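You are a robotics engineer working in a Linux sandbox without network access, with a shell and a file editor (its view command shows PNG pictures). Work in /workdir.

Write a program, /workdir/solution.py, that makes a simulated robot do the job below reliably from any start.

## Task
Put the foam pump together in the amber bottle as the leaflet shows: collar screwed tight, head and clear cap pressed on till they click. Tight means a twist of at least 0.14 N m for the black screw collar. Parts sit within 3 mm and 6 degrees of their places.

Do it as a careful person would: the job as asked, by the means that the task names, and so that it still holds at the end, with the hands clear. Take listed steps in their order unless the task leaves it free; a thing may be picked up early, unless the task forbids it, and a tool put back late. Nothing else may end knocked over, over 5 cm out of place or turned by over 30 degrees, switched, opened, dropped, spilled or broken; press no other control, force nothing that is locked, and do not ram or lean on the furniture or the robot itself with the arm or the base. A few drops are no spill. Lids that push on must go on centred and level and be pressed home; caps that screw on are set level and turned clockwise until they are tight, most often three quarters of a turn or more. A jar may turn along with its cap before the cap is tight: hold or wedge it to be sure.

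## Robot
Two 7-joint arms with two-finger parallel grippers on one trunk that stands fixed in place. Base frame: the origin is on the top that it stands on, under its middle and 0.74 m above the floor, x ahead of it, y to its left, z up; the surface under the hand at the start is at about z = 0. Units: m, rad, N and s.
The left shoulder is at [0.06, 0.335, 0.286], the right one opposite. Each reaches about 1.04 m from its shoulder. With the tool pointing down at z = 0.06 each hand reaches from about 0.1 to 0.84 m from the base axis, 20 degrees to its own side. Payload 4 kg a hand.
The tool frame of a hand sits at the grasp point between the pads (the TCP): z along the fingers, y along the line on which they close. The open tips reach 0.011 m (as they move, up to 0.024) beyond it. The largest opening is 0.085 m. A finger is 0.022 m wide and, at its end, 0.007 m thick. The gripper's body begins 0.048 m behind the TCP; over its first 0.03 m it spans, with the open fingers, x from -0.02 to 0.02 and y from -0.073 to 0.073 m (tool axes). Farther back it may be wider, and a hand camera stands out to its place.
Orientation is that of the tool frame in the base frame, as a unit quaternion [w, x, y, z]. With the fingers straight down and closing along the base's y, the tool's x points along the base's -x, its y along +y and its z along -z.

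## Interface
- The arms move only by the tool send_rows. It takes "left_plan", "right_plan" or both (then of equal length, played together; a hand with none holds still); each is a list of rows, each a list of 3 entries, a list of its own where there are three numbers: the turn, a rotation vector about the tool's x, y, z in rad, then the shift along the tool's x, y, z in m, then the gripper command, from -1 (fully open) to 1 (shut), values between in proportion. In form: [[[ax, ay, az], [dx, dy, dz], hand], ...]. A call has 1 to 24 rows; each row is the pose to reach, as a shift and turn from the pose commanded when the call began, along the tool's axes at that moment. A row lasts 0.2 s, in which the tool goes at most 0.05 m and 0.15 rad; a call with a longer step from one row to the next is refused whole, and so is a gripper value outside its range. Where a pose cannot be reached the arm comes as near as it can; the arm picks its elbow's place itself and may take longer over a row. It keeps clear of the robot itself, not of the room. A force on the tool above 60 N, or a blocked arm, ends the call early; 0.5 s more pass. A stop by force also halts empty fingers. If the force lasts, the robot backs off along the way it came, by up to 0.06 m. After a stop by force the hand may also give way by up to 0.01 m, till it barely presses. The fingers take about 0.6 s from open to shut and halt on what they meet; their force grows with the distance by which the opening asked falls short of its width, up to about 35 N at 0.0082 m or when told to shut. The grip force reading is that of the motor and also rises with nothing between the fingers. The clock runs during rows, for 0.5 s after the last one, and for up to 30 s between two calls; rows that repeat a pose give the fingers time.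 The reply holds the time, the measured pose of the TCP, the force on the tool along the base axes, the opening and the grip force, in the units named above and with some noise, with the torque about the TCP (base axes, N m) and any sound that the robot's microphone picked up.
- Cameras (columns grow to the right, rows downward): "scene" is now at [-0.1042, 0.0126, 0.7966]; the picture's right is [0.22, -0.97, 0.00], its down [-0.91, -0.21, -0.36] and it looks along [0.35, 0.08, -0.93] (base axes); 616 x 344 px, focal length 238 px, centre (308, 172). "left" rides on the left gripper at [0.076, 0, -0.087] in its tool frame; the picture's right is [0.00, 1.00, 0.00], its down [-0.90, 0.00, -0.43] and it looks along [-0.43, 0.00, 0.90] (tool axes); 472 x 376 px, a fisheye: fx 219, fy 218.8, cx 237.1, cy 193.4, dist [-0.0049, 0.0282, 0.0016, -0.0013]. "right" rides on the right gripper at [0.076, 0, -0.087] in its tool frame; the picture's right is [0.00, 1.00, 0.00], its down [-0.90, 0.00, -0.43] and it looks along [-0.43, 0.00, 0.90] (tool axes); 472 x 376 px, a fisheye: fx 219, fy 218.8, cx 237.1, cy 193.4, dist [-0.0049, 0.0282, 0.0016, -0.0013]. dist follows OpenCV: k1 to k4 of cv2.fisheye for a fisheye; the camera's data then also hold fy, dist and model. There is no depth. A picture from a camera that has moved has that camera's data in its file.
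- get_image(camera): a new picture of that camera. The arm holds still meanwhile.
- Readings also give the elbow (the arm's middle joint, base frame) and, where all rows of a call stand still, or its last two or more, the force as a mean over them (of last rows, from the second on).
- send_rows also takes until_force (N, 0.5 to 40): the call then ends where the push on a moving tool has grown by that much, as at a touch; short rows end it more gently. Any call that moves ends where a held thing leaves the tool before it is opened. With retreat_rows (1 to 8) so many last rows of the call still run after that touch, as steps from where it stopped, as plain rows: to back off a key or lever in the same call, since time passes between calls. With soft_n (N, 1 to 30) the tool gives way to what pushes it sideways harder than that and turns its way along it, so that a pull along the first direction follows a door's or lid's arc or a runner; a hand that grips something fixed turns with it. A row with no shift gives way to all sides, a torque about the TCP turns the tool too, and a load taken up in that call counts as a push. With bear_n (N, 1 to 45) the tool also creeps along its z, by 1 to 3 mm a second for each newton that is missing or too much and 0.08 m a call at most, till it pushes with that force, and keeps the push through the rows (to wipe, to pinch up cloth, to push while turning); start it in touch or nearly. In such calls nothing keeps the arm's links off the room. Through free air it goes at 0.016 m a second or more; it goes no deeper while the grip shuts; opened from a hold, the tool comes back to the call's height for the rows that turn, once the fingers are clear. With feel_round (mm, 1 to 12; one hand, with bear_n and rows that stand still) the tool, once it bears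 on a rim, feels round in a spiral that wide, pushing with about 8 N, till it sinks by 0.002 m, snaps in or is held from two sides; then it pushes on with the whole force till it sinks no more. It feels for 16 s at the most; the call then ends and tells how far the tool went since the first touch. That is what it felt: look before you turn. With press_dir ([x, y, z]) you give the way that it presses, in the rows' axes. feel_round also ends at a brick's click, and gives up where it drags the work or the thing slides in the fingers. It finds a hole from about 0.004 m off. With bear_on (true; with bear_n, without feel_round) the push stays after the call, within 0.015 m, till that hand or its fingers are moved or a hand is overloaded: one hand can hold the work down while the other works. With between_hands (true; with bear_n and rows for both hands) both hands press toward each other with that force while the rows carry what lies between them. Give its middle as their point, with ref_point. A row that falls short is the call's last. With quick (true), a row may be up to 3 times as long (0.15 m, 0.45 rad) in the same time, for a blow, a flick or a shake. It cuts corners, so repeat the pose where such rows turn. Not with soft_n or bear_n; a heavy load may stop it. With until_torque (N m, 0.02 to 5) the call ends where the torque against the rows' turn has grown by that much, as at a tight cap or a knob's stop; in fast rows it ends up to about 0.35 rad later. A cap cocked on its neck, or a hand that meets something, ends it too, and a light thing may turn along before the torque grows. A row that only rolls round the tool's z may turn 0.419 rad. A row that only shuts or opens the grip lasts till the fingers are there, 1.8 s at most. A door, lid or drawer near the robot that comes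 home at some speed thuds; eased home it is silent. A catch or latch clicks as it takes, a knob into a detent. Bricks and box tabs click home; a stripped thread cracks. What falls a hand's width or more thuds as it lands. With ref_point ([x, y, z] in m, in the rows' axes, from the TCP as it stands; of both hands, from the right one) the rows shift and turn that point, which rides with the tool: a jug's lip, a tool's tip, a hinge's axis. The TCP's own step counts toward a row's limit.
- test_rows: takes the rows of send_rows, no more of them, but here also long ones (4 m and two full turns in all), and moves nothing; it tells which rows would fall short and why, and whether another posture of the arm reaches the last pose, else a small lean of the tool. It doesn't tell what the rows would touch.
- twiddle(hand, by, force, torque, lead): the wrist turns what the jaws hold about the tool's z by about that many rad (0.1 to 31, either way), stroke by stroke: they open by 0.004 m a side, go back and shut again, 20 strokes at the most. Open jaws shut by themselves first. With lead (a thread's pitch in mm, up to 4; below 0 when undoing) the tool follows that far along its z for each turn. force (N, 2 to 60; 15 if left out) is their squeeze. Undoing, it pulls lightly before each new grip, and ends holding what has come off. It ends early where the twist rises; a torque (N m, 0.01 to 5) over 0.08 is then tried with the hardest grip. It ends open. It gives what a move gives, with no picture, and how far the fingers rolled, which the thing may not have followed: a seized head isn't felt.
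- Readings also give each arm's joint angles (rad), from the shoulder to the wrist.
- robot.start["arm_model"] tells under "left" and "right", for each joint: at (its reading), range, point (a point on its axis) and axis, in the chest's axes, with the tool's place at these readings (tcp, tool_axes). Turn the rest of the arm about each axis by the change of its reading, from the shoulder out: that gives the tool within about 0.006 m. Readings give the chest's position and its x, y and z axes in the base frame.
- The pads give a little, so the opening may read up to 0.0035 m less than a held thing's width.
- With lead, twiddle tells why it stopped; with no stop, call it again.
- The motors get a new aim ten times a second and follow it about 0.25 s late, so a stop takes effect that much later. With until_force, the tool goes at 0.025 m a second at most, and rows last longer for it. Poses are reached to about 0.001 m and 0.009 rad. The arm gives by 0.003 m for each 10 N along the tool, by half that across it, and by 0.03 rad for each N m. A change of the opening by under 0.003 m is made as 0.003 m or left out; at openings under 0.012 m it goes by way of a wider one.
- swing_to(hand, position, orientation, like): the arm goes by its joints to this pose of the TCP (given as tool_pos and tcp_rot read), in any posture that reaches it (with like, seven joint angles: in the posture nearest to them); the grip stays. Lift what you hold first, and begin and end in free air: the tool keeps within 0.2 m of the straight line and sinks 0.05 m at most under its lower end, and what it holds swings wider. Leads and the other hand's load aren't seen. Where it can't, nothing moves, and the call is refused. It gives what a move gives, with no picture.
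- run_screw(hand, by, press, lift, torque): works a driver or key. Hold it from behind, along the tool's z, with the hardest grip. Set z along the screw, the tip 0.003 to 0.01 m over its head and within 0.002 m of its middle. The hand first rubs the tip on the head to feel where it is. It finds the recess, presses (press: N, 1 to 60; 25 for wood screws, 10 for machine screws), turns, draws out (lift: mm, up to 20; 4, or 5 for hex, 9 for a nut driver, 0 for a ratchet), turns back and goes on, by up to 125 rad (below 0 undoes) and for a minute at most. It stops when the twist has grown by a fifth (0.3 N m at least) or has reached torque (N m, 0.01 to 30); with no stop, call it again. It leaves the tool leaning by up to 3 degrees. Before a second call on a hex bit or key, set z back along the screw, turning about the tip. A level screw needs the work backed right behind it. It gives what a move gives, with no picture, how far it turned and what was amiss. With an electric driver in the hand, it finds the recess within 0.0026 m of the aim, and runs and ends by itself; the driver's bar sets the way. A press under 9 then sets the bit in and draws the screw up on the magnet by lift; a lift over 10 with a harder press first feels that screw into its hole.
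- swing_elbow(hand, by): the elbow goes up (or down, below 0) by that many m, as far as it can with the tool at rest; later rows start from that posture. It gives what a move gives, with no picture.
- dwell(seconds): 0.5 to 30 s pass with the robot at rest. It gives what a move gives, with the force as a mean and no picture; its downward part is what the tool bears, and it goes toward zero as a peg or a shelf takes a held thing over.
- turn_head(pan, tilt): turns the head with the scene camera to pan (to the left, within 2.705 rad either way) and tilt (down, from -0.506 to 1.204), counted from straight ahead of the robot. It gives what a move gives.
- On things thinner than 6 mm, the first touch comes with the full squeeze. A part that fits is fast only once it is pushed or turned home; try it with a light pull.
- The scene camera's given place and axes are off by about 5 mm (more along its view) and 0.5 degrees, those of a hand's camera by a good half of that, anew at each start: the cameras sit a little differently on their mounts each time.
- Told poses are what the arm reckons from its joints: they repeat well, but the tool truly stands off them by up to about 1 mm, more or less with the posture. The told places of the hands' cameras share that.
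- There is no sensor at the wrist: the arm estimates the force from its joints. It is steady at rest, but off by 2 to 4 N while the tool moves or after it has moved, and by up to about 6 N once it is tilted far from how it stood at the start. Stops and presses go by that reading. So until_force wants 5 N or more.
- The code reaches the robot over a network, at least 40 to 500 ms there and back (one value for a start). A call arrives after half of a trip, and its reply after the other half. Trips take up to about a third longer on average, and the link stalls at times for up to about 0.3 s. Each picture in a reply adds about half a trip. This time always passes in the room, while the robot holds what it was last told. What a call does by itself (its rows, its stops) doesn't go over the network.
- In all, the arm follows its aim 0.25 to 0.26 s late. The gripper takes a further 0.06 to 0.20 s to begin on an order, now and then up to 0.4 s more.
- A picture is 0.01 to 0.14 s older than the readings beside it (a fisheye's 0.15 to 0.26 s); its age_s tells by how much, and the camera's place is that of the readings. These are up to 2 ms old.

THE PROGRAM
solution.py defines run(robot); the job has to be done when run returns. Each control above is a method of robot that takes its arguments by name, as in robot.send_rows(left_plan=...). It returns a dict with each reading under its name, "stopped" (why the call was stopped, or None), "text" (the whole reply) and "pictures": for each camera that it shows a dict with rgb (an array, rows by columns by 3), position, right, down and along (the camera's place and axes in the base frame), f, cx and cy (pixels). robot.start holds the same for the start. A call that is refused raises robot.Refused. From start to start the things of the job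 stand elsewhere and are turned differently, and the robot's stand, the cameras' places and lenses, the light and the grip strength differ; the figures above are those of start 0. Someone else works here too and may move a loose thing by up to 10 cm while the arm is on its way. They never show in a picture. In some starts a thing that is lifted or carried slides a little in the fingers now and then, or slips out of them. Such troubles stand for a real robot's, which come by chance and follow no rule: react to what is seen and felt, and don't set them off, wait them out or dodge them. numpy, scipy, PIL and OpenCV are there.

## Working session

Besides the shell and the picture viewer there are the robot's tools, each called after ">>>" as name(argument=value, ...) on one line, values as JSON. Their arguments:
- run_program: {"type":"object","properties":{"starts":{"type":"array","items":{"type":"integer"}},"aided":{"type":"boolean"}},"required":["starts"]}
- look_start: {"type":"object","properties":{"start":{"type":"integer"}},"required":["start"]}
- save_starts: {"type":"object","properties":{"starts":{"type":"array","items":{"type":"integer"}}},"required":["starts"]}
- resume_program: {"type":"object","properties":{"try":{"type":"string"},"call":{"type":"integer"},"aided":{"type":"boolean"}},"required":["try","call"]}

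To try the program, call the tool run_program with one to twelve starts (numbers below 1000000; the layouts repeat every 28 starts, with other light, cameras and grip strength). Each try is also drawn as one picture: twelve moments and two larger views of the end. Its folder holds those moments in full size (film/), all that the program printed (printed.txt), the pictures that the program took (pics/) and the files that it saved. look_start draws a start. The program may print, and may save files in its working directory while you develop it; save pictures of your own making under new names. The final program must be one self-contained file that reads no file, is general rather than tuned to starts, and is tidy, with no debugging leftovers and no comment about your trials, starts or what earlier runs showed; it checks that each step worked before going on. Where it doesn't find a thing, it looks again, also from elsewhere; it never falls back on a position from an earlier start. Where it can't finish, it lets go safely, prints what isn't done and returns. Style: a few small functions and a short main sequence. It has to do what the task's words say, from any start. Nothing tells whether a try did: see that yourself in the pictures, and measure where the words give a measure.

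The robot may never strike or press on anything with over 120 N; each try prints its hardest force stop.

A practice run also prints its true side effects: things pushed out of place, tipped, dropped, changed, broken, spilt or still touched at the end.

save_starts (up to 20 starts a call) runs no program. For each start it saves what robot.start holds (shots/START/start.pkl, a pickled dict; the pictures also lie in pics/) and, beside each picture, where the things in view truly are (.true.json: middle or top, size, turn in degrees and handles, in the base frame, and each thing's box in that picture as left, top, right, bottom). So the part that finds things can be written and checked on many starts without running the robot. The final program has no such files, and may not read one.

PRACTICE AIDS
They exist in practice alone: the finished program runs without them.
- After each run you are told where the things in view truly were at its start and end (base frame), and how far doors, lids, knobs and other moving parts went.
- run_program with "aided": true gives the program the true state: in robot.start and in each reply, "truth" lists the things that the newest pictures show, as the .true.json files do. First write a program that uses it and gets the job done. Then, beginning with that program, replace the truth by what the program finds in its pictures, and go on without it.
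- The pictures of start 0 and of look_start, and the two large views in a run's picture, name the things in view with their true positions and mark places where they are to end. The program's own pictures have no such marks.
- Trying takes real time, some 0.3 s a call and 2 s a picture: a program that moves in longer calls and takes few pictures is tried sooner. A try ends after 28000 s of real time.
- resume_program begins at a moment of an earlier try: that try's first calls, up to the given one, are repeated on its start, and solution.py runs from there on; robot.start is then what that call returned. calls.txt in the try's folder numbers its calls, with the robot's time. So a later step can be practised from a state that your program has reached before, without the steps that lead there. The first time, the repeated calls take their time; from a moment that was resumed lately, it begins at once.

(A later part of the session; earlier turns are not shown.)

```bash
cd /workdir && wc -l src/*.py dev/*.py && cat dev/build.sh && cat src/a_geom.py src/b_arm.py
```

```text
   136 src/a_geom.py
   223 src/b_arm.py
    90 src/c_parts.py
   258 src/d_vision.py
    80 src/e_plan.py
   234 src/f_bench.py
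   175 src/g_watch.py
   235 src/h_task.py
    43 dev/aid.py
    50 dev/aid0.py
    44 dev/base0.py
     8 dev/calib.py
    51 dev/cam.py
    18 dev/draw.py
     3 dev/ds.py
    56 dev/exp1.py
    25 dev/exp10.py
    21 dev/exp11.py
    38 dev/exp12.py
    31 dev/exp2.py
    32 dev/exp3.py
    27 dev/exp4.py
    18 dev/exp5.py
    24 dev/exp6.py
    36 dev/exp7.py
    22 dev/exp8.py
    44 dev/exp9.py
    56 dev/kin0.py
    29 dev/mock0.py
    20 dev/mont.py
   108 dev/plan0.py
    26 dev/plantest.py
     4 dev/sub.py
    11 dev/t.py
    12 dev/t2.py
    19 dev/t3.py
    25 dev/tdims.py
    25 dev/tparts.py
     6 dev/truth.py
    11 dev/tscene.py
    22 dev/util0.py
    92 dev/vis.py
  2488 total
#!/bin/bash
# usage: dev/build.sh [extra files appended]
cd /workdir && cat src/[a-z]_*.py "$@" > solution.py
"""Put the foam pump together in the amber bottle.

Every part is found in the pictures by fitting its shape, taken with a grasp that both its present
place and the bottle allow, felt into its seat and checked there before the next one is fetched.
"""
import itertools
from contextlib import suppress
from dataclasses import dataclass

import cv2
import numpy as np
from scipy.spatial.distance import cdist
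from scipy.spatial.transform import Rotation

MM = 0.001
X, Y, Z = np.eye(3)
TOOL_DOWN = np.diag([-1.0, 1, -1, 1])
inv, norm = np.linalg.inv, np.linalg.norm
random = np.random.default_rng(0)


class Trouble(Exception):
    """A step did not go as planned."""


def require(condition, complaint):
    if not condition:
        raise Trouble(complaint)


# ---------------------------------------------------------------- poses and solids

def unit(v):
    return v / norm(v, axis=-1, keepdims=True)


def around(count):
    return np.arange(count) * 2 * np.pi / count


def heading(angle):
    return np.stack([np.cos(angle), np.sin(angle), 0 * angle], -1)


def pose(position=(0, 0, 0), axes=np.eye(3)):
    out = np.zeros(np.broadcast_shapes(np.shape(position)[:-1], np.shape(axes)[:-2]) + (4, 4))
    out[..., :3, :3], out[..., :3, 3], out[..., 3, 3] = axes, position, 1
    return out


def spin(axis, angle):
    cross, angle = np.cross(np.eye(3), axis), np.asarray(angle, float)[..., None, None]
    return np.eye(3) + np.sin(angle) * cross + (1 - np.cos(angle)) * (cross @ cross)


def turn(axis, angle):
    return pose(axes=spin(axis, angle))


def lifted(frame, height):
    return pose(np.multiply.outer(height, Z)) @ frame


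def carry(frame, points):
    """Points, or balls (x, y, z, radius), taken out of a frame or of a stack of frames."""
    xyz = points[:, :3] @ np.swapaxes(frame[..., :3, :3], -1, -2) + frame[..., None, :3, 3]
    return np.concatenate([xyz, np.broadcast_to(points[:, 3:], xyz.shape[:-1] + (points.shape[1] - 3,))], -1)


def rod(start, end, radius):
    along = np.subtract(end, start, dtype=float)
    side = unit(np.cross(along, X if abs(along[0]) < 0.9 * norm(along) else Y))
    axes = np.column_stack([np.cross(side, unit(along)), side, unit(along)])
    return pose(start + along / 2, axes), np.array([radius, np.inf, norm(along) / 2])


def block(frame, size):
    return frame, np.array(size) / 2


def lathed(*sections, at=(0, 0)):
    """Rods on one upright axis from (bottom, top, diameter) in millimetres."""
    return [rod(MM * np.r_[at, low], MM * np.r_[at, high], MM * width / 2) for low, high, width in sections]


def moved(frame, solids):
    return [(frame @ own, half) for own, half in solids]


def distance(points, solids):
    """Signed distance from each point to the nearest of the solids."""
    flat, best = np.ascontiguousarray(points.reshape(-1, 3).T), np.ones(points.shape[:-1]).ravel()
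    for frame, half in solids:
        x, y, z = np.abs(frame[:3, :3].T @ flat - (frame[:3, 3] @ frame[:3, :3])[:, None])
        x, y, z = (np.sqrt(x * x + y * y) - half[0], -1.0, z - half[2]) if np.isinf(half[1]) else (x - half[0], y - half[1], z - half[2])
        outside = np.sqrt(np.maximum(x, 0) ** 2 + np.maximum(y, 0) ** 2 + np.maximum(z, 0) ** 2)
        best = np.minimum(best, np.where(outside > 0, outside, np.maximum(np.maximum(x, y), z)))
    return best.reshape(points.shape[:-1])


def first_hit(origin, rays, solids):
    """How far each ray runs before it meets one of the solids."""
    best = np.full(len(rays), 9.0)
    for frame, half in solids:
        start, way = (origin - frame[:3, 3]) @ frame[:3, :3], rays @ frame[:3, :3] + 1e-9
        middle, spread = -start / way, np.abs(half / way)
        if np.isinf(half[1]):
            across = (way[:, :2] ** 2).sum(1, keepdims=True)
            middle[:, :2] = -way[:, :2] @ start[:2, None] / across
            square = middle[:, :1] ** 2 - (start[:2] @ start[:2] - half[0] ** 2) / across
            spread[:, :2] = np.sign(square) * np.sqrt(np.abs(square))
        near, far = (middle - spread).max(1), (middle + spread).min(1)
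        best = np.where((near < far) & (near > 0), np.minimum(best, near), best)
    return best


def gap(balls, solids):
    return (distance(balls[..., :3], solids) - balls[..., 3]).min(-1)


def apart(balls, others):
    a, b = balls[..., :3], others[..., :3]
    square = (a * a).sum(-1)[..., None] + (b * b).sum(-1)[..., None, :] - 2 * a @ np.swapaxes(b, -1, -2)
    return (np.sqrt(np.abs(square)) - balls[..., 3:] - others[..., None, :, 3]).min((-1, -2))


def nearby(solids, point, reach):
    return [solid for solid in solids if distance(point, [solid]) < reach]


def balls_of(solids):
    """A chain of balls along each rod, wide enough to cover it."""
    chains = [carry(frame, np.array([[0, 0, z, half[0]] for z in np.linspace(-half[2], half[2], 2 + int(half[2] / 0.01))]))
              for frame, half in solids]
    return np.vstack(chains + [np.zeros((0, 4))])


# ---------------------------------------------------------------- the robot

OPEN = 0.085
CAMERA_PLACE = np.array([0.076, 0, -0.087])
JOINT_WEIGHTS = np.array([1, 1.3, 1, 1, 0.7, 0.8, 0.3])
TABLE = [block(pose([0, 0, -0.5]), [4, 4, 1])]
MAST = [rod([0, 0, 0], [0, 0, 0.09], 0.052), block(pose([-0.018, 0, 0.095]), [0.182, 0.056, 0.022]),
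        rod([-0.02, 0, 0.1], [-0.16, 0, 0.75], 0.028), rod([-0.12, 0, 0.66], [-0.12, 0, 0.95], 0.13)]
ARM_BASES = [rod([0.06, y, 0], [0.06, y, 0.24], 0.05) for y in (-0.335, 0.335)]


def tip_reach(width):
    """How far the finger tips stand beyond the tool point at this opening."""
    return np.sqrt(0.057 ** 2 - (width / 2 - 0.005) ** 2) - 0.0325


def hand_balls(width):
    tip, face, share = tip_reach(width), width / 2, width / OPEN
    root, knuckle = np.array([face + 0.021, tip - 0.052]), np.array([0.051 + 0.012 * share, -0.068 - 0.02 * share])
    side = [(x, face + 0.007, tip - z, 0.007) for x in (-0.005, 0.005) for z in (0.012, 0.022, 0.032)]
    side += [(x, face + 0.0035, tip - 0.0035, 0.004) for x in (-0.008, 0.008)]
    side += [(x, face + 0.012, tip - 0.045, 0.012) for x in (-0.006, 0.006)]
    side += [(x, *(root + s * (knuckle - root)), 0.013) for x in (-0.007, 0.007) for s in (0, 0.5, 1)]
    side += [(0, 0.02, -0.069, 0.021), (0, 0.012, -0.098, 0.032), (0.058, 0.026, -0.158, 0.027)]
    body = [(0, 0, -z, 0.041) for z in (0.12, 0.16, 0.2)] + [(0.082, 0, -0.103, 0.022), (-0.042, 0, -0.107, 0.025)]
    return np.vstack([side, np.multiply(side, [1, -1, 1, 1]), body])


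def hand_points(width):
    """The hand's balls together with the sharp borders of its pads."""
    tip, face = tip_reach(width), width / 2
    pad = [(x, face + y, tip, 0) for x in np.linspace(-0.011, 0.011, 5) for y in (0, 0.007)]
    pad += [(x, face, tip - z, 0) for x in (-0.011, 0.011) for z in np.linspace(0.004, 0.028, 7)]
    return np.vstack([hand_balls(width), pad, np.multiply(pad, [1, -1, 1, 1])])


class Chain:
    """Kinematics of one arm, for many postures at once."""

    def __init__(self, start, side):
        model = start["arm_model"][side]
        frame, self.points, self.axes = pose(start["chest position"]), [], []
        for point, axis, angle in zip(np.array(model["point"]), unit(np.array(model["axis"])), model["at"]):
            self.points.append(carry(frame, point[None])[0])
            self.axes.append(frame[:3, :3] @ axis)
            frame = frame @ pose(point) @ turn(axis, -angle) @ pose(-point)
        self.tool = frame @ pose(model["tcp"], Rotation.from_matrix(np.transpose(model["tool_axes"])).as_matrix())
        self.low, self.high = np.transpose(model["range"])

    def forward(self, q):
        """Tool poses, joint places and joint axes."""
        axes, origin, joints, pivots = np.eye(3)[None], np.zeros((len(q), 3)), [], []
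        for point, axis, angle in zip(self.points, self.axes, q.T):
            joints.append(axes @ point + origin)
            axes = axes @ spin(axis, angle)
            pivots.append(axes @ axis)
            origin = joints[-1] - axes @ point
        return pose(origin, axes) @ self.tool, np.stack(joints, 1), np.stack(pivots, 1)

    def follow(self, q, target):
        """Bring each posture to the tool pose; also tell which of them get there."""
        for _ in range(5):
            tool, joints, pivots = self.forward(q)
            twist = Rotation.from_matrix(target[:3, :3] @ np.swapaxes(tool[:, :3, :3], 1, 2)).as_rotvec()
            miss = np.hstack([target[:3, 3] - tool[:, :3, 3], 0.3 * twist])
            if np.abs(miss).max() < 1e-4:
                break
            rates = np.concatenate([np.cross(pivots, tool[:, None, :3, 3] - joints), 0.3 * pivots], 2)
            step = rates @ np.linalg.solve(np.swapaxes(rates, 1, 2) @ rates + 1e-5 * np.eye(6), miss[..., None])
            q = q + np.clip(step[..., 0], -0.4, 0.4)
        return q, norm(miss, axis=1) < 5e-4

    def slack(self, q):
        return np.minimum(q - self.low, self.high - q).min(-1)

    def within(self, q):
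        return np.clip(q, self.low + 0.2, self.high - 0.2)

    def postures(self, target):
        """Postures that put the tool at the pose, with the elbow swung out in steps."""
        shoulder = self.points[1]
        upper, fore, hand = np.diff([shoulder[2], self.points[3][2], self.points[5][2], self.tool[2, 3]])
        wrist = target[:3, 3] - hand * target[:3, 2] - shoulder
        cosine = (wrist @ wrist - upper ** 2 - fore ** 2) / (2 * upper * fore)
        if not -0.86 < cosine < 0.99:
            return np.zeros((0, 7))
        bend, line = np.arccos(cosine), unit(wrist)
        lean = np.arctan2(fore * np.sin(bend), upper + fore * cosine)
        hinge = spin(line, np.linspace(-1.35, 1.35, 13)) @ unit(np.cross(Z, line))
        along = np.cos(lean) * line + np.sin(lean) * np.cross(line, hinge)
        first = np.stack([np.cross(hinge, along), hinge, along], 2)
        last = np.swapaxes(first @ spin(Y, bend), 1, 2) @ target[:3, :3] @ self.tool[:3, :3].T
        ends = [(e, e * [1, -1, 1] + [np.pi, 0, np.pi]) for e in map(euler_angles, (first, last))]
        q = np.vstack([np.column_stack([a, np.full(len(a), bend), b]) for a, b in itertools.product(*ends)])
        q, there = self.follow(q * np.sign(np.sum(self.axes, 1)), target)
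        q = (q + np.pi) % (2 * np.pi) - np.pi
        return q[there & (self.slack(q) > 0.12)]


def euler_angles(axes):
    """Turns about z, y and z that give these axes."""
    return np.column_stack([np.arctan2(axes[:, 1, 2], axes[:, 0, 2]), np.arccos(np.clip(axes[:, 2, 2], -1, 1)),
                            np.arctan2(axes[:, 2, 1], -axes[:, 2, 0])])


def link_balls(tool, joints):
    """Balls along the upper arm (the first ten, from the shoulder on), the forearm and the wrist."""
    links = [(joints[:, 1], joints[:, 3], np.linspace(0, 1, 10)), (joints[:, 3], joints[:, 5], np.linspace(0.14, 1, 7)),
             (joints[:, 5], tool[:, :3, 3], (0.12, 0.24))]
    centres = np.stack([a + s * (b - a) for a, b, steps in links for s in steps], 1)
    radii = MM * np.array([60, 52, 49, 48, 48, 48, 48, 50, 54, 60, 51, 47, 44, 43, 44, 48, 51, 47, 43])
    return np.dstack([centres, np.broadcast_to(radii, centres.shape[:2])])


def route(chain, start, goal, clearance, margin, rounds=60):
    """Postures to pass between two postures, from two random trees that grow until they meet."""
    ends = np.array([start, goal])
    room = clearance(ends) - 0.002

    def free_share(a, b, count):
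        q = np.linspace(a, b, count + 1)[1:].reshape(-1, 7)
        need = np.minimum(margin, (room + 0.03 * norm(q[:, None, :6] - ends[:, :6], axis=2)).min(1))
        return np.cumprod((clearance(q) >= need).reshape(count, -1), 0).mean(0)

    def joined(a, b):
        return all(free_share(a, b, 1 + int(np.abs(b - a).max() / step))[0] == 1 for step in (0.3, 0.04))

    trees, tried = [[[start]], [[goal]]], np.zeros((1, 1))
    for _ in range(rounds):
        tips = [np.array([path[-1] for path in tree]) for tree in trees]
        tried = np.pad(tried, [(0, len(own) - size) for own, size in zip(tips, tried.shape)])
        spans = cdist(*(own * JOINT_WEIGHTS for own in tips)) + tried
        for i, j in zip(*np.unravel_index(np.argsort(spans, None)[:6], spans.shape)):
            tried[i] += 0.1
            tried[:, j] += 0.1
            if joined(tips[0][i], tips[1][j]):
                path, short = trees[0][i] + trees[1][j][::-1], [0]
                while short[-1] < len(path) - 1:
                    short.append(next(k for k in range(len(path) - 1, 0, -1) if k == short[-1] + 1 or joined(path[short[-1]], path[k])))
                return [path[k] for k in short[1:]]
        for tree, own, others in zip(trees, tips, tips[::-1]):
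            aims = np.vstack([random.choice(own, 12), random.choice(others, 12)]) + 0.8 * random.standard_normal((24, 7))
            nearest = cdist(aims * JOINT_WEIGHTS, own * JOINT_WEIGHTS).argmin(1)
            steps = 0.7 * unit(chain.within(aims) - own[nearest])
            shares = free_share(own[nearest], chain.within(own[nearest] + steps), 10)
            tree += [tree[i] + [own[i] + share * (chain.within(own[i] + step) - own[i])]
                     for i, step, share in zip(nearest, steps, shares) if share > 0.25]
    return None


class Arm:
    """One arm: its readings, the pose it was last told and its basic moves."""

    def __init__(self, robot, side):
        self.robot, self.side, self.chain = robot, side, Chain(robot.start, side)
        self.part, self.grasp, self.opening, self.clicks = None, None, OPEN, 0
        self.read(robot.start)

    def read(self, reply, aim=None):
        self.q = np.array(reply[self.side + "_joint angles"])
        axes = Rotation.from_quat(np.roll(reply[self.side + "_tcp_rot"], -1)).as_matrix()
        self.tool = pose(reply[self.side + "_tool_pos"], axes)
        self.width, self.force = reply[self.side + "_grip_width"], np.array(reply[self.side + "_contact_force"])
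        self.aim = self.tool if aim is None else aim
        self.reply, self.clicks = reply, self.clicks + ("snap" in str(reply.get("heard")))

    def holding(self):
        return self.width > self.opening + 0.0012

    def balls(self, loaded=True):
        tool, joints, _ = self.chain.forward(self.q[None])
        return np.vstack([link_balls(tool, joints)[0], carry(self.tool, self.hand(loaded))])

    def hand(self, loaded=True):
        load = moved(inv(self.grasp.tool), self.part.solids) if self.part and loaded else []
        return np.vstack([hand_balls(self.width), balls_of(load)])

    def clearance(self, q, solids, other, hand):
        """Least distance in each posture to the things and to the robot itself; a sagging elbow counts as lack of room."""
        tool, joints, _ = self.chain.forward(q)
        links, hands = link_balls(tool, joints), carry(tool, hand)
        outer = np.concatenate([links[:, 10:], hands], 1)
        line = unit(joints[:, 5] - joints[:, 1])
        upright = (unit(np.cross(line, joints[:, 3] - joints[:, 1])) * unit(np.cross(line, Z))).sum(1)
        robot = [gap(links[:, 2:], MAST), gap(outer, ARM_BASES), apart(outer[:, 5:], links[:, :4]) - 0.02,
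                 apart(np.concatenate([links, hands], 1), other) - 0.005]
        return np.min([np.min(robot, 0) - 0.012, gap(links[:, 2:], solids), gap(hands, solids + MAST),
                       0.3 * (upright - 0.15), 0.7 - tool[:, 2, 3]], 0)

    def swing(self, q, halvings=3):
        """Go by the joints, in halves where the tool would stray far from the straight line; tell whether that worked."""
        tools = self.chain.forward(np.linspace(self.q, q, 15))[0]
        line = tools[:, :3, 3]
        if norm(line - np.linspace(line[0], line[-1], 15), axis=1).max() < 0.1 and line[:, 2].min() > line[[0, -1], 2].min() - 0.03:
            quaternion = np.roll(Rotation.from_matrix(tools[-1, :3, :3]).as_quat(), 1)
            with suppress(self.robot.Refused):
                reply = self.robot.swing_to(hand=self.side, position=line[-1].tolist(), orientation=quaternion.tolist(), like=q.tolist())
                self.read(reply, None if reply["stopped"] else tools[-1])
                require(not reply["stopped"], f"the {self.side} arm was stopped: {reply['stopped']}")
                return np.abs(self.q - q).max() < 0.15
        return halvings > 0 and self.swing((self.q + q) / 2, halvings - 1) and self.swing(q, halvings - 1)

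    def move(self, target, step=0.02, touch=None):
        """Go straight to a pose; with touch, only until the push has grown by so much. Tell whether it got there."""
        start, change = self.aim, inv(self.aim) @ target
        twist, way = Rotation.from_matrix(change[:3, :3]).as_rotvec(), change[:3, 3]
        count = int(np.clip(max(norm(way) / step, norm(twist) / 0.1) + 1, 1, 24))
        grip = float(np.clip(1 - 2 * self.opening / OPEN, -1, 1))
        rows = [[(twist * s).tolist(), (way * s).tolist(), grip] for s in np.arange(1, count + 1) / count]
        reply = self.robot.send_rows(**{self.side + "_plan": rows}, **({"until_force": touch} if touch else {}))
        self.read(reply, target)
        if reply["stopped"]:
            share = np.clip((inv(start) @ self.tool)[:3, 3] @ way / (way @ way + 1e-12), 0, 1)
            self.aim = start @ pose(share * way, Rotation.from_rotvec(share * twist).as_matrix())
        if norm(self.aim[:3, 3] - self.tool[:3, 3]) > 0.0035 + norm(self.force) / 1500:
            self.aim = self.tool
        return self.aim is target

    def grip(self, opening):
        self.opening = float(np.clip(opening, 0, OPEN))
        self.move(self.aim)
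```

```bash
cd /workdir && cat src/c_parts.py src/d_vision.py
```

```text
# ---------------------------------------------------------------- the things of the job

@dataclass(frozen=True)
class Band:
    """A stretch of a part's axis that may be gripped, and the width there; a ring's wall lies off the axis."""
    low: float
    high: float
    width: float
    off: float = 0.0


@dataclass(eq=False)
class Thing:
    """Shape and handling data; a thing's frame is at its foot, with z up as it sits in the bottle."""
    name: str
    colour: str
    solids: list
    holes: list = ()          # mouths of its bores, which show as edges
    bands: tuple = ()
    seat: float = 0.0         # height of its foot when it rests in its place
    proud: float = 0.0        # how far above its seat it stands before it is screwed or pressed home
    drop: float = 0.0         # how far above its seat it may be let go
    rest: float = 90.0        # tilt of its axis in degrees when it lies on its side

    def __post_init__(self):
        sizes = [np.where(np.isinf(half), half[0], half) for _, half in self.solids]
        self.height, self.size = top_of(self.solids), np.max(sizes)
        self.middle = np.average([frame[:3, 3] for frame, _ in self.solids], 0, np.prod(sizes, 1))
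        self.skin = np.vstack([carry(frame, heading(around(16)) * half[0] + z * Z) for frame, half in self.solids if np.isinf(half[1])
                               for z in np.linspace(-half[2], half[2], 2 + int(half[2] / 0.005))] + [np.zeros((0, 3))])


def top_of(solids):
    return max(frame[2, 3] + half[2] for frame, half in solids if frame[2, 2] > 0.5)


def bands(*rows):
    return tuple(Band(*MM * np.array(row)) for row in rows)


def mouths(*rows, at=(0, 0)):
    return lathed(*[(height - 0.01, height + 0.01, width) for height, width in rows], at=at)


SPOUT = block(pose([0.0095, 0, 0.0243]), [0.018, 0.01, 0.008])
BOTTLE = Thing("amber bottle", "amber", lathed((0, 85, 55.5), (96.5, 113, 40)), [], bands((15, 80, 56)))
SEAL = Thing("neck seal", "red", lathed((0, 6, 34), (6, 9, 40)), mouths((9, 28.5)), bands((6, 9, 10, 14.6)), 0.107)
BARREL = Thing("pump barrel", "white", lathed((0, 54, 5.5), (54, 80.5, 16), (80.5, 118, 28), (106, 109.3, 39)), mouths((118, 23)),
               bands((106, 109.5, 39), (109.5, 118, 28.5), (88, 106, 28)), 0.010, drop=0.012, rest=81)
SPRING = Thing("pump spring", "white", lathed((0, 52, 10)), [], bands((20, 52, 10)), 0.066, drop=0.022)
PISTON = Thing("teal piston", "teal", lathed((0, 13, 22), (13, 52, 12.8)), mouths((52, 10.5)), bands((14, 52, 13.5)), 0.108, rest=96)
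COLLAR = Thing("black screw collar", "black", lathed((0, 27.5, 47.3), (27.5, 32, 43), (32, 37, 22)), mouths((37, 14.3)), bands((4, 27, 47)), 0.101, proud=0.0065)
GAUZE = Thing("yellow gauze insert", "yellow", lathed((0, 20, 9)), [], bands((0, 20, 9)), 0.150, drop=0.003)
HEAD = Thing("white pump head", "white", lathed((0, 14, 20.7), (14, 30, 24)) + [SPOUT], mouths((0, 15)), bands((14, 30, 24), (0, 14, 20.5)), 0.146, proud=0.005)
CAP = Thing("clear dust cap", "clear", lathed((0, 53, 47)), [], bands((20, 53, 47)), 0.1295, proud=0.001)
SHOULDER = lathed((85, 96.5, 50))
PARTS = [SEAL, BARREL, SPRING, PISTON, COLLAR, GAUZE, HEAD, CAP]

STATIONS = {SEAL: (-105, -40, 21), SPRING: (-35, -40, 9), GAUZE: (35, -40, 21), HEAD: (105, -40, 9),
            PISTON: (-105, 40, 9), COLLAR: (-35, 40, 9), CAP: (35, 40, 9), BARREL: (105, 40, 13)}
PEGS = {SEAL: [(9, 21, 32), (21, 26.5, 25)], SPRING: [(9, 27, 22)], GAUZE: [(9, 27, 19.5)], HEAD: [(9, 18, 11.5)],
        PISTON: [(9, 17, 8)], COLLAR: [(9, 17, 25)], CAP: [(9, 16, 35.5)], BARREL: [(9, 93, 32)]}
BOARD = Thing("pump drying board", "wood", [block(pose([0, 0, 0.0045]), [0.28, 0.15, 0.009])]
              + [solid for part, peg in PEGS.items() for solid in lathed(*peg, at=STATIONS[part][:2])])
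LEAFLET = Thing("leaflet", "paper", [block(pose([0, -0.095, 0]) @ turn(X, -0.51) @ pose([0, 0.001, 0.152]), [0.421, 0.002, 0.304])])
EASEL = LEAFLET.solids + [block(pose([0, 0.03, 0.06]), [0.42, 0.13, 0.12]), block(pose([0, 0.04, 0.1]), [0.42, 0.075, 0.2])]
TOP = Thing("table", "table", [block(pose([0, 0, -0.02]), [0.8, 1.22, 0.04])])
PADS = Thing("open finger pads", "mixed", [block(pose([0, side * y, -0.008]), [0.0217, thick, 0.037])
                                           for side in (-1, 1) for y, thick in ((0.04325, 0.0015), (0.0465, 0.005))])

# Ranges of red over green, blue over green and brightness, as logarithms and counted from the table's.
COLOURS = {"table": [(-0.02, 0.02), (-0.03, 0.03), (-0.6, 0.4)], "wood": [(0.13, 0.21), (-0.35, -0.17), (-0.6, 0.35)],
           "paper": [(0.06, 0.13), (-0.1, -0.03), (0.05, 0.7)], "white": [(0.055, 0.1), (-0.08, -0.02), (-0.3, 0.7)],
           "amber": [(0.27, 0.6), (-0.6, -0.05), (-1.2, -0.2)], "red": [(0.5, 1.2), (-0.5, -0.1), (-0.8, 0.4)],
           "teal": [(-1.0, -0.15), (-0.2, 0.1), (-1.3, 0.2)], "black": [(-0.05, 0.2), (-0.2, 0.1), (-3, -0.7)],
           "yellow": [(0.15, 0.45), (-1.5, -0.5), (-0.8, 0.4)], "clear": [(-0.07, -0.025), (0.045, 0.12), (-0.6, 0.5)]}


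def lowest(part, axes):
    """Height of a part's lowest point over its frame's origin when it is turned like that."""
    ups = [(axes @ frame[:3, 2:], half) for frame, half in part.solids]
    return np.min([up[..., 2, 1] - np.abs(up[..., 2, 0]) * half[2] - np.sqrt(np.abs(1 - up[..., 2, 0] ** 2)) * half[0] for up, half in ups], 0)


def lying(part):
    """A part's pose when it rests on its side at the origin with its top toward x."""
    frame = turn(Y, np.radians(part.rest))
    return pose(-frame[:3, 2] * part.height / 2 * [1, 1, 0] - lowest(part, (frame @ turn(Z, np.pi / 2))[:3, :3]) * Z) @ frame



# ---------------------------------------------------------------- seeing

BLURS = (3.0, 1.2, 0.0)


def blurred(image, sigma):
    return cv2.GaussianBlur(np.float32(image), (0, 0), sigma) if sigma else np.float32(image)


def sample(image, pixels):
    return cv2.remap(image, pixels, None, cv2.INTER_LINEAR)


def edge_maps(rgb):
    """Edges as (cos, sin) of twice their direction, strong and faint ones alike, at each of the blurs."""
    smooth = blurred(rgb, 0.7)
    dx, dy = cv2.Scharr(smooth, -1, 1, 0), cv2.Scharr(smooth, -1, 0, 1)
    power = (dx * dx + dy * dy).sum(2)
    scale = cv2.dilate(power, np.ones((5, 5))) + 5 * np.median(power[power > 0])
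    edges = np.dstack([(dx * dx - dy * dy).sum(2), 2 * (dx * dy).sum(2)]) / scale[..., None]
    return {blur: blurred(edges, blur) * np.float32(np.hypot(1, blur)) for blur in BLURS}


class View:
    """One picture with its camera, its colours as against the table's, its edges and how far the robot lets it see."""

    def __init__(self, picture, balls, error=np.eye(4)):
        axes = Rotation.from_matrix(np.column_stack([picture[key] for key in ("right", "down", "along")])).as_matrix()
        self.frame, self.lens = pose(picture["position"], axes) @ error, picture.get("dist")
        self.focal, self.centre = np.array([picture["f"], picture.get("fy", picture["f"])]), np.array([picture["cx"], picture["cy"]]) - 0.5
        tone = np.log(np.float32(picture["rgb"]) + 12)
        self.edges = edge_maps(picture["rgb"])
        flat = (np.dstack(np.meshgrid(np.arange(0, tone.shape[1], 2), np.arange(0, tone.shape[0], 2))) + 0.01 - self.centre) / self.focal
        angles = np.linspace(0, 1.5, 300)
        angle = np.interp(norm(flat, axis=-1, keepdims=True), self.bent(angles), angles)
        self.rays = np.dstack([unit(flat) * np.sin(angle), np.cos(angle)])
        self.free = np.where(angle[..., 0] < 1.02, np.float32(9), 0)
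        for ball in carry(inv(self.frame), balls):
            along, square = self.rays @ ball[:3], ball[:3] @ ball[:3] - ball[3] ** 2
            hit = along > np.sqrt(square) if square > 0 else along > 9
            self.free[hit] = np.minimum(self.free[hit], along[hit] - ball[3] / 2)
        red, green, blue = cv2.split(blurred(tone, 0.7))
        hues = np.dstack([red - green, blue - green, (red + green + blue) / 3])
        ground = np.stack(np.meshgrid(np.arange(0, 0.5, 0.01), np.arange(-0.5, 0.5, 0.01), [0]), -1).reshape(-1, 3)
        ground = ground[self.sees(ground, self.free)]
        tints = sample(blurred(hues, 2), self.pixels(ground)[None])[0] if len(ground) else hues[0]
        self.hues = hues - np.median(tints[np.argsort(tints[:, 0] - tints[:, 1] - 0.05 * tints[:, 2])[:1 + len(tints) // 3]], 0)

    @property
    def eye(self):
        return self.frame[:3, 3]

    def within(self, frame):
        """This view with its camera counted from another frame."""
        self.frame = inv(frame) @ self.frame
        return self

    def bent(self, angle):
        return np.tan(np.minimum(angle, 1.5)) if self.lens is None else angle * np.polyval([*self.lens[::-1], 1], angle * angle)

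    def pixels(self, points, frame=np.eye(4)):
        """Where the points of a frame, or of a stack of frames, fall in the picture."""
        local = carry(inv(self.frame) @ frame, points)
        across = np.hypot(local[..., 0], local[..., 1]) + 1e-9
        return np.float32(local[..., :2] * (self.bent(np.arctan2(across, local[..., 2])) / across)[..., None] * self.focal + self.centre)

    def depth(self, solids):
        """How far each ray runs free, at half the picture's size."""
        depth = self.free.copy()
        for frame, half in moved(inv(self.frame), solids):
            middle, size = frame[:3, 3], norm(np.where(np.isinf(half), 0, half))
            near = self.rays @ middle > np.sqrt(middle @ middle - size ** 2) if norm(middle) > size else depth > 0
            depth[near] = np.minimum(depth[near], first_hit(np.zeros(3), self.rays[near], [(frame, half)]))
        return depth

    def sees(self, points, depth):
        column, row = np.int32(np.clip(self.pixels(points) / 2 + 1.5, 0, np.add(depth.shape[::-1], 1))).T
        return np.pad(depth, 1)[row, column] > norm(points - self.eye, axis=1) - 0.008

    def share(self, colour):
        """How much each pixel looks like a colour, from 0 to 1."""
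        if colour not in COLOURS:
            return np.full(self.hues.shape[:2], 0.4, np.float32)
        low, high = np.float32(COLOURS[colour]).T
        return np.exp(-np.square((self.hues - np.clip(self.hues, low, high)) / np.float32([0.02, 0.04, 0.15])).sum(2))


def edges_of(frame, half, eye, step):
    """Points along the rims and flanks of a rod or the edges of a block: place, tangent times length, inward direction."""
    spaced = [np.linspace(-1, 1, 2 * int(min(size, 1) / step) + 5)[1::2, None] for size in 2 * half]
    if np.isinf(half[1]):
        radial, local = heading(around(int(6.3 * half[0] / step) + 8)), (eye - frame[:3, 3]) @ frame[:3, :3]
        lines = [(half[0] * radial + end * half[2] * Z, 2 * np.pi * half[0] * np.cross(Z, radial)) for end in (-1, 1)]
        swing = np.arccos(min(1, half[0] / norm(local[:2])))
        lines += [(half[0] * heading(np.arctan2(local[1], local[0]) + side * swing) + spaced[2] * half[2] * Z, 2 * half[2] * Z) for side in (-1, 1)]
    else:
        lines = [(np.roll([0, *corner], k) * half + spaced[k] * np.roll(X, k) * half, 2 * np.roll(X, k) * half)
                 for k in range(3) for corner in itertools.product((-1, 1), repeat=2)]
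    points, tangents = np.vstack([line for line, _ in lines]), np.vstack([0 * line + way / len(line) for line, way in lines])
    return carry(frame, points), tangents @ frame[:3, :3].T, -points @ frame[:3, :3].T


class Match:
    """Rates poses of one thing by how well its outline meets the edges and colours of one view."""

    def __init__(self, thing, view, others, close=[]):
        """The other solids hide it roughly; close ones, which it may stand in, hide it exactly."""
        self.thing, self.view, self.others, self.close = thing, view, others, close
        self.depth = cv2.erode(view.depth(others), np.ones((3, 3)))
        share = view.share(thing.colour)
        if thing is CAP:      # it tints the table blue and makes wood look like the table
            covered = cv2.resize(np.float32(view.depth(others) < view.depth(TABLE)), share.shape[::-1])
            share = np.maximum(share, covered * view.share("table"))
        self.shares = {blur: blurred(share, blur) for blur in BLURS}

    def against(self, ground):
        """The depths of only those rays that end on the ground."""
        bare = cv2.erode(np.uint8(self.view.depth(ground) < np.minimum(self.view.depth(self.others) + 0.001, 1.5)), np.ones((5, 5)))
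        return self.depth * bare

    def outline(self, place, blur):
        """What is seen of the outline: points just inside and outside it, lengths in pixels, and which of it is outer border."""
        thing, eye = self.thing, carry(inv(place), self.view.eye[None])[0]
        pixel = norm(eye) / self.view.focal[0]
        step = max((2 + 1.5 * blur) * pixel, max(half[np.isfinite(half)].max() for _, half in thing.solids) / 25)
        pieces = [edges_of(frame, half, eye, step) for frame, half in [*thing.solids, *thing.holes]]
        points, tangents, inward = map(np.vstack, zip(*pieces))
        solid = np.arange(len(points)) < sum(len(piece[0]) for piece in pieces[:len(thing.solids)])
        span = norm(points - eye, axis=1)
        rays = (points - eye) / span[:, None]
        seen = first_hit(eye, rays, thing.solids + moved(inv(place), self.close)) > span - 0.0015
        seen &= self.view.sees(carry(place, points), self.depth)
        normals = np.cross(tangents, rays) + 1e-12
        lengths = norm(normals, axis=1) / span * self.view.focal[0] * np.where(solid, 1, 0.5)
        normals = unit(normals) * (np.sign((normals * inward).sum(1)) * span * (1.5 + blur / 2) / self.view.focal[0])[:, None]
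        inner, outer = (points + normals)[seen], (points - normals)[seen]
        return np.vstack([inner, outer]), lengths[seen], first_hit(eye, unit(outer - eye), thing.solids) > 8

    def rate(self, outline, places, blur):
        points, lengths, border = outline
        if not len(points):
            return np.zeros(len(places))
        inner, outer = np.split(self.view.pixels(points, places), 2, 1)
        dx, dy = np.moveaxis(inner - outer, -1, 0)
        cos, sin = np.moveaxis(sample(self.view.edges[blur], (inner + outer) / 2), -1, 0)
        edge = np.clip((cos * (dx * dx - dy * dy) + 2 * sin * dx * dy) / (dx * dx + dy * dy + 1e-9), -0.3, 1)
        colour = sample(self.shares[blur], inner) - 0.5 * sample(self.shares[blur], outer) - 0.25
        return (edge - 0.15 + colour * border * (1 if blur else 0.2)) @ lengths


def climb(rate, spread, rounds=6, count=90):
    """The best-rated vector near zero, by drawing tries and narrowing in on the better ones; also what spread is left."""
    mean, shape = 0 * spread, np.diag(spread)
    for _ in range(rounds):
        draws = random.standard_normal((count // 2, len(shape))) @ shape
        draws = np.vstack([draws, -draws])
        best = draws[np.argsort(-rate(mean + draws))[:count // 9]]
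        mean, shape = mean + best.mean(0), np.linalg.qr(np.vstack([0.45 * shape, 0.85 * best / np.sqrt(len(best))]), "r")
    return mean


def nudge(change, pivot=np.zeros(3)):
    """Rigid moves from shifts and turns about a point."""
    return pose(pivot + change[..., :3], Rotation.from_rotvec(change[..., 3:]).as_matrix()) @ pose(-pivot)


@dataclass
class Find:
    place: np.ndarray
    score: float              # grows with the length of outline that the pictures bear out
    length: float             # of the outline that should be seen, in pixels

    @property
    def quality(self):
        return self.score / (self.length + 20)


def fit(matches, place, spread, ground=[], blurs=BLURS, rounds=6):
    """Refine a pose that may be off by the given shifts and turns; with ground, the thing tends to come to rest on it."""
    thing = matches[0].thing
    for stage, blur in enumerate(blurs):
        outlines, middle = [match.outline(place, blur) for match in matches], carry(place, thing.middle[None])[0]
        length, support = sum(outline[1].sum() for outline in outlines), nearby(ground, middle, 2 * thing.size + 0.04) * (thing in PARTS)

        def likeness(places):
            return sum(match.rate(outline, places, blur) for match, outline in zip(matches, outlines))

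        def rate(changes):
            places = nudge(changes, middle) @ place
            sunk = np.maximum(0, -distance(carry(places, thing.skin), support).min(1)) if support else 0
            return likeness(places) - bool(support) * length * 30 / (1 + blur) * (changes[:, 2] + 3 * sunk)
        place = nudge(climb(rate, np.multiply(spread, 0.4 ** stage), rounds), middle) @ place
    return Find(place, likeness(place[None])[0], length)


def seeds(matches, centre, radius, ground):
    """Spots over which the views agree on the thing's colour against the bare ground."""
    thing = matches[0].thing
    steps = np.arange(-radius, radius, max(thing.size / 15, 0.003))
    spots = np.stack(np.meshgrid(centre[0] + steps, centre[1] + steps, [0]), -1).reshape(-1, 3)
    votes, depths = np.zeros(len(spots)), [match.against(ground) if thing in PARTS else match.depth for match in matches]
    for height in (0.05, 0.06) if thing is CAP else (0.01, 0.02, 0.03) if thing in PARTS else [np.clip(thing.middle[2], 0, 0.05)]:
        points = spots + height * Z
        seen = [match.view.sees(points, depth) for match, depth in zip(matches, depths)]
        shares = [sample(match.shares[BLURS[1]], match.view.pixels(points).reshape(len(steps), -1, 2)).ravel() for match in matches]
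        votes = np.maximum(votes, np.multiply(seen, shares).sum(0) / (np.sum(seen, 0) + 1))
    allowed = (distance(spots, ground) < 0.002) & (norm((spots - centre)[:, :2], axis=1) < radius)
    votes = allowed * blurred((votes * allowed).reshape(len(steps), -1), 0.5 * thing.size / (steps[1] - steps[0])).ravel()
    least = 0.25 * votes.max()
    while votes.max() > least:
        spot = spots[votes.argmax()]
        votes[norm(spots - spot, axis=1) < (max(1.7 * thing.size, 0.02) if thing in PARTS else thing.size)] = 0
        yield spot


def stances(thing, tumbled):
    """The ways a thing may stand or lie with its middle over the origin."""
    if thing not in PARTS:
        ways = turn(Z, around(1 if thing is BOTTLE else 24))
    else:
        rolls = [turn(Z, roll) for roll in ((-1.2, 1.2) if thing is HEAD else (0,))]
        ways = [flip @ turn(Z, yaw) for flip in (np.eye(4), turn(X, np.pi))[:1 + tumbled] for yaw in around(8 if thing is HEAD else 1)]
        ways += [turn(Z, yaw) @ turn(Y, 0.28) for yaw in around(8) if thing in (SEAL, COLLAR, CAP)]
        ways += [turn(Z, yaw) @ lying(thing) @ roll for yaw in around(16) for roll in rolls if tumbled]
    return [pose(-carry(way, thing.middle[None])[0] * [1, 1, 0]) @ way for way in ways]


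def settled(thing, place, ground):
    """The pose raised or lowered till the thing touches the table or the board."""
    skin = carry(place, thing.skin)
    floor = np.where(distance(skin * [1, 1, 0] + 0.005 * Z, ground) < 0, 0.009, 0)
    return lifted(place, np.max(floor - skin[:, 2])) if thing in PARTS else place


def freedom(thing, shift, angle):
    """How a thing at rest may be off: parts in any way, the others only along the table."""
    return [shift, shift, 0.4 * shift, angle, angle, angle] if thing in PARTS else [shift, shift, 0, 0, 0, angle * (thing is not BOTTLE)]


def best_finds(finds, count):
    return sorted(finds, key=lambda find: -find.score)[:count]


def search(matches, centre, radius, ground, tumbled=True, count=5, blurs=BLURS):
    """The best find of a thing on the ground within a circle."""
    thing, rough = matches[0].thing, []
    reach, coarse = max(0.3 * thing.size, 0.005), BLURS[thing in PARTS]
    for spot in itertools.islice(seeds(matches, centre, radius, ground), count):
        near = sorted(matches, key=lambda match: norm(match.view.eye - spot) - match.view.sees(spot[None] + 0.02 * Z, match.depth)[0])[:3]
        rough += [fit(near, settled(thing, pose(spot) @ stance, ground), [reach, reach, 0, 0, 0, 0.12], blurs=(coarse, blurs[-1]), rounds=3)
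                  for stance in stances(thing, tumbled)]
    finds = best_finds([fit(matches, settled(thing, find.place, ground), freedom(thing, 0.6 * reach, 0.1), ground, (coarse, *blurs[1:]))
                        for find in best_finds(rough, 8)], 2) or [Find(np.eye(4), 0, 0)]
    if thing is HEAD:
        finds = best_finds([fit(matches, finds[0].place @ turn(Z, roll), freedom(thing, MM, 0.05), ground, BLURS[1:], 2) for roll in around(24)], 2)
    return best_finds([fit(matches, find.place, freedom(thing, 0.3 * reach, 0.05), ground, blurs[1:]) for find in finds], 1)[0]
```

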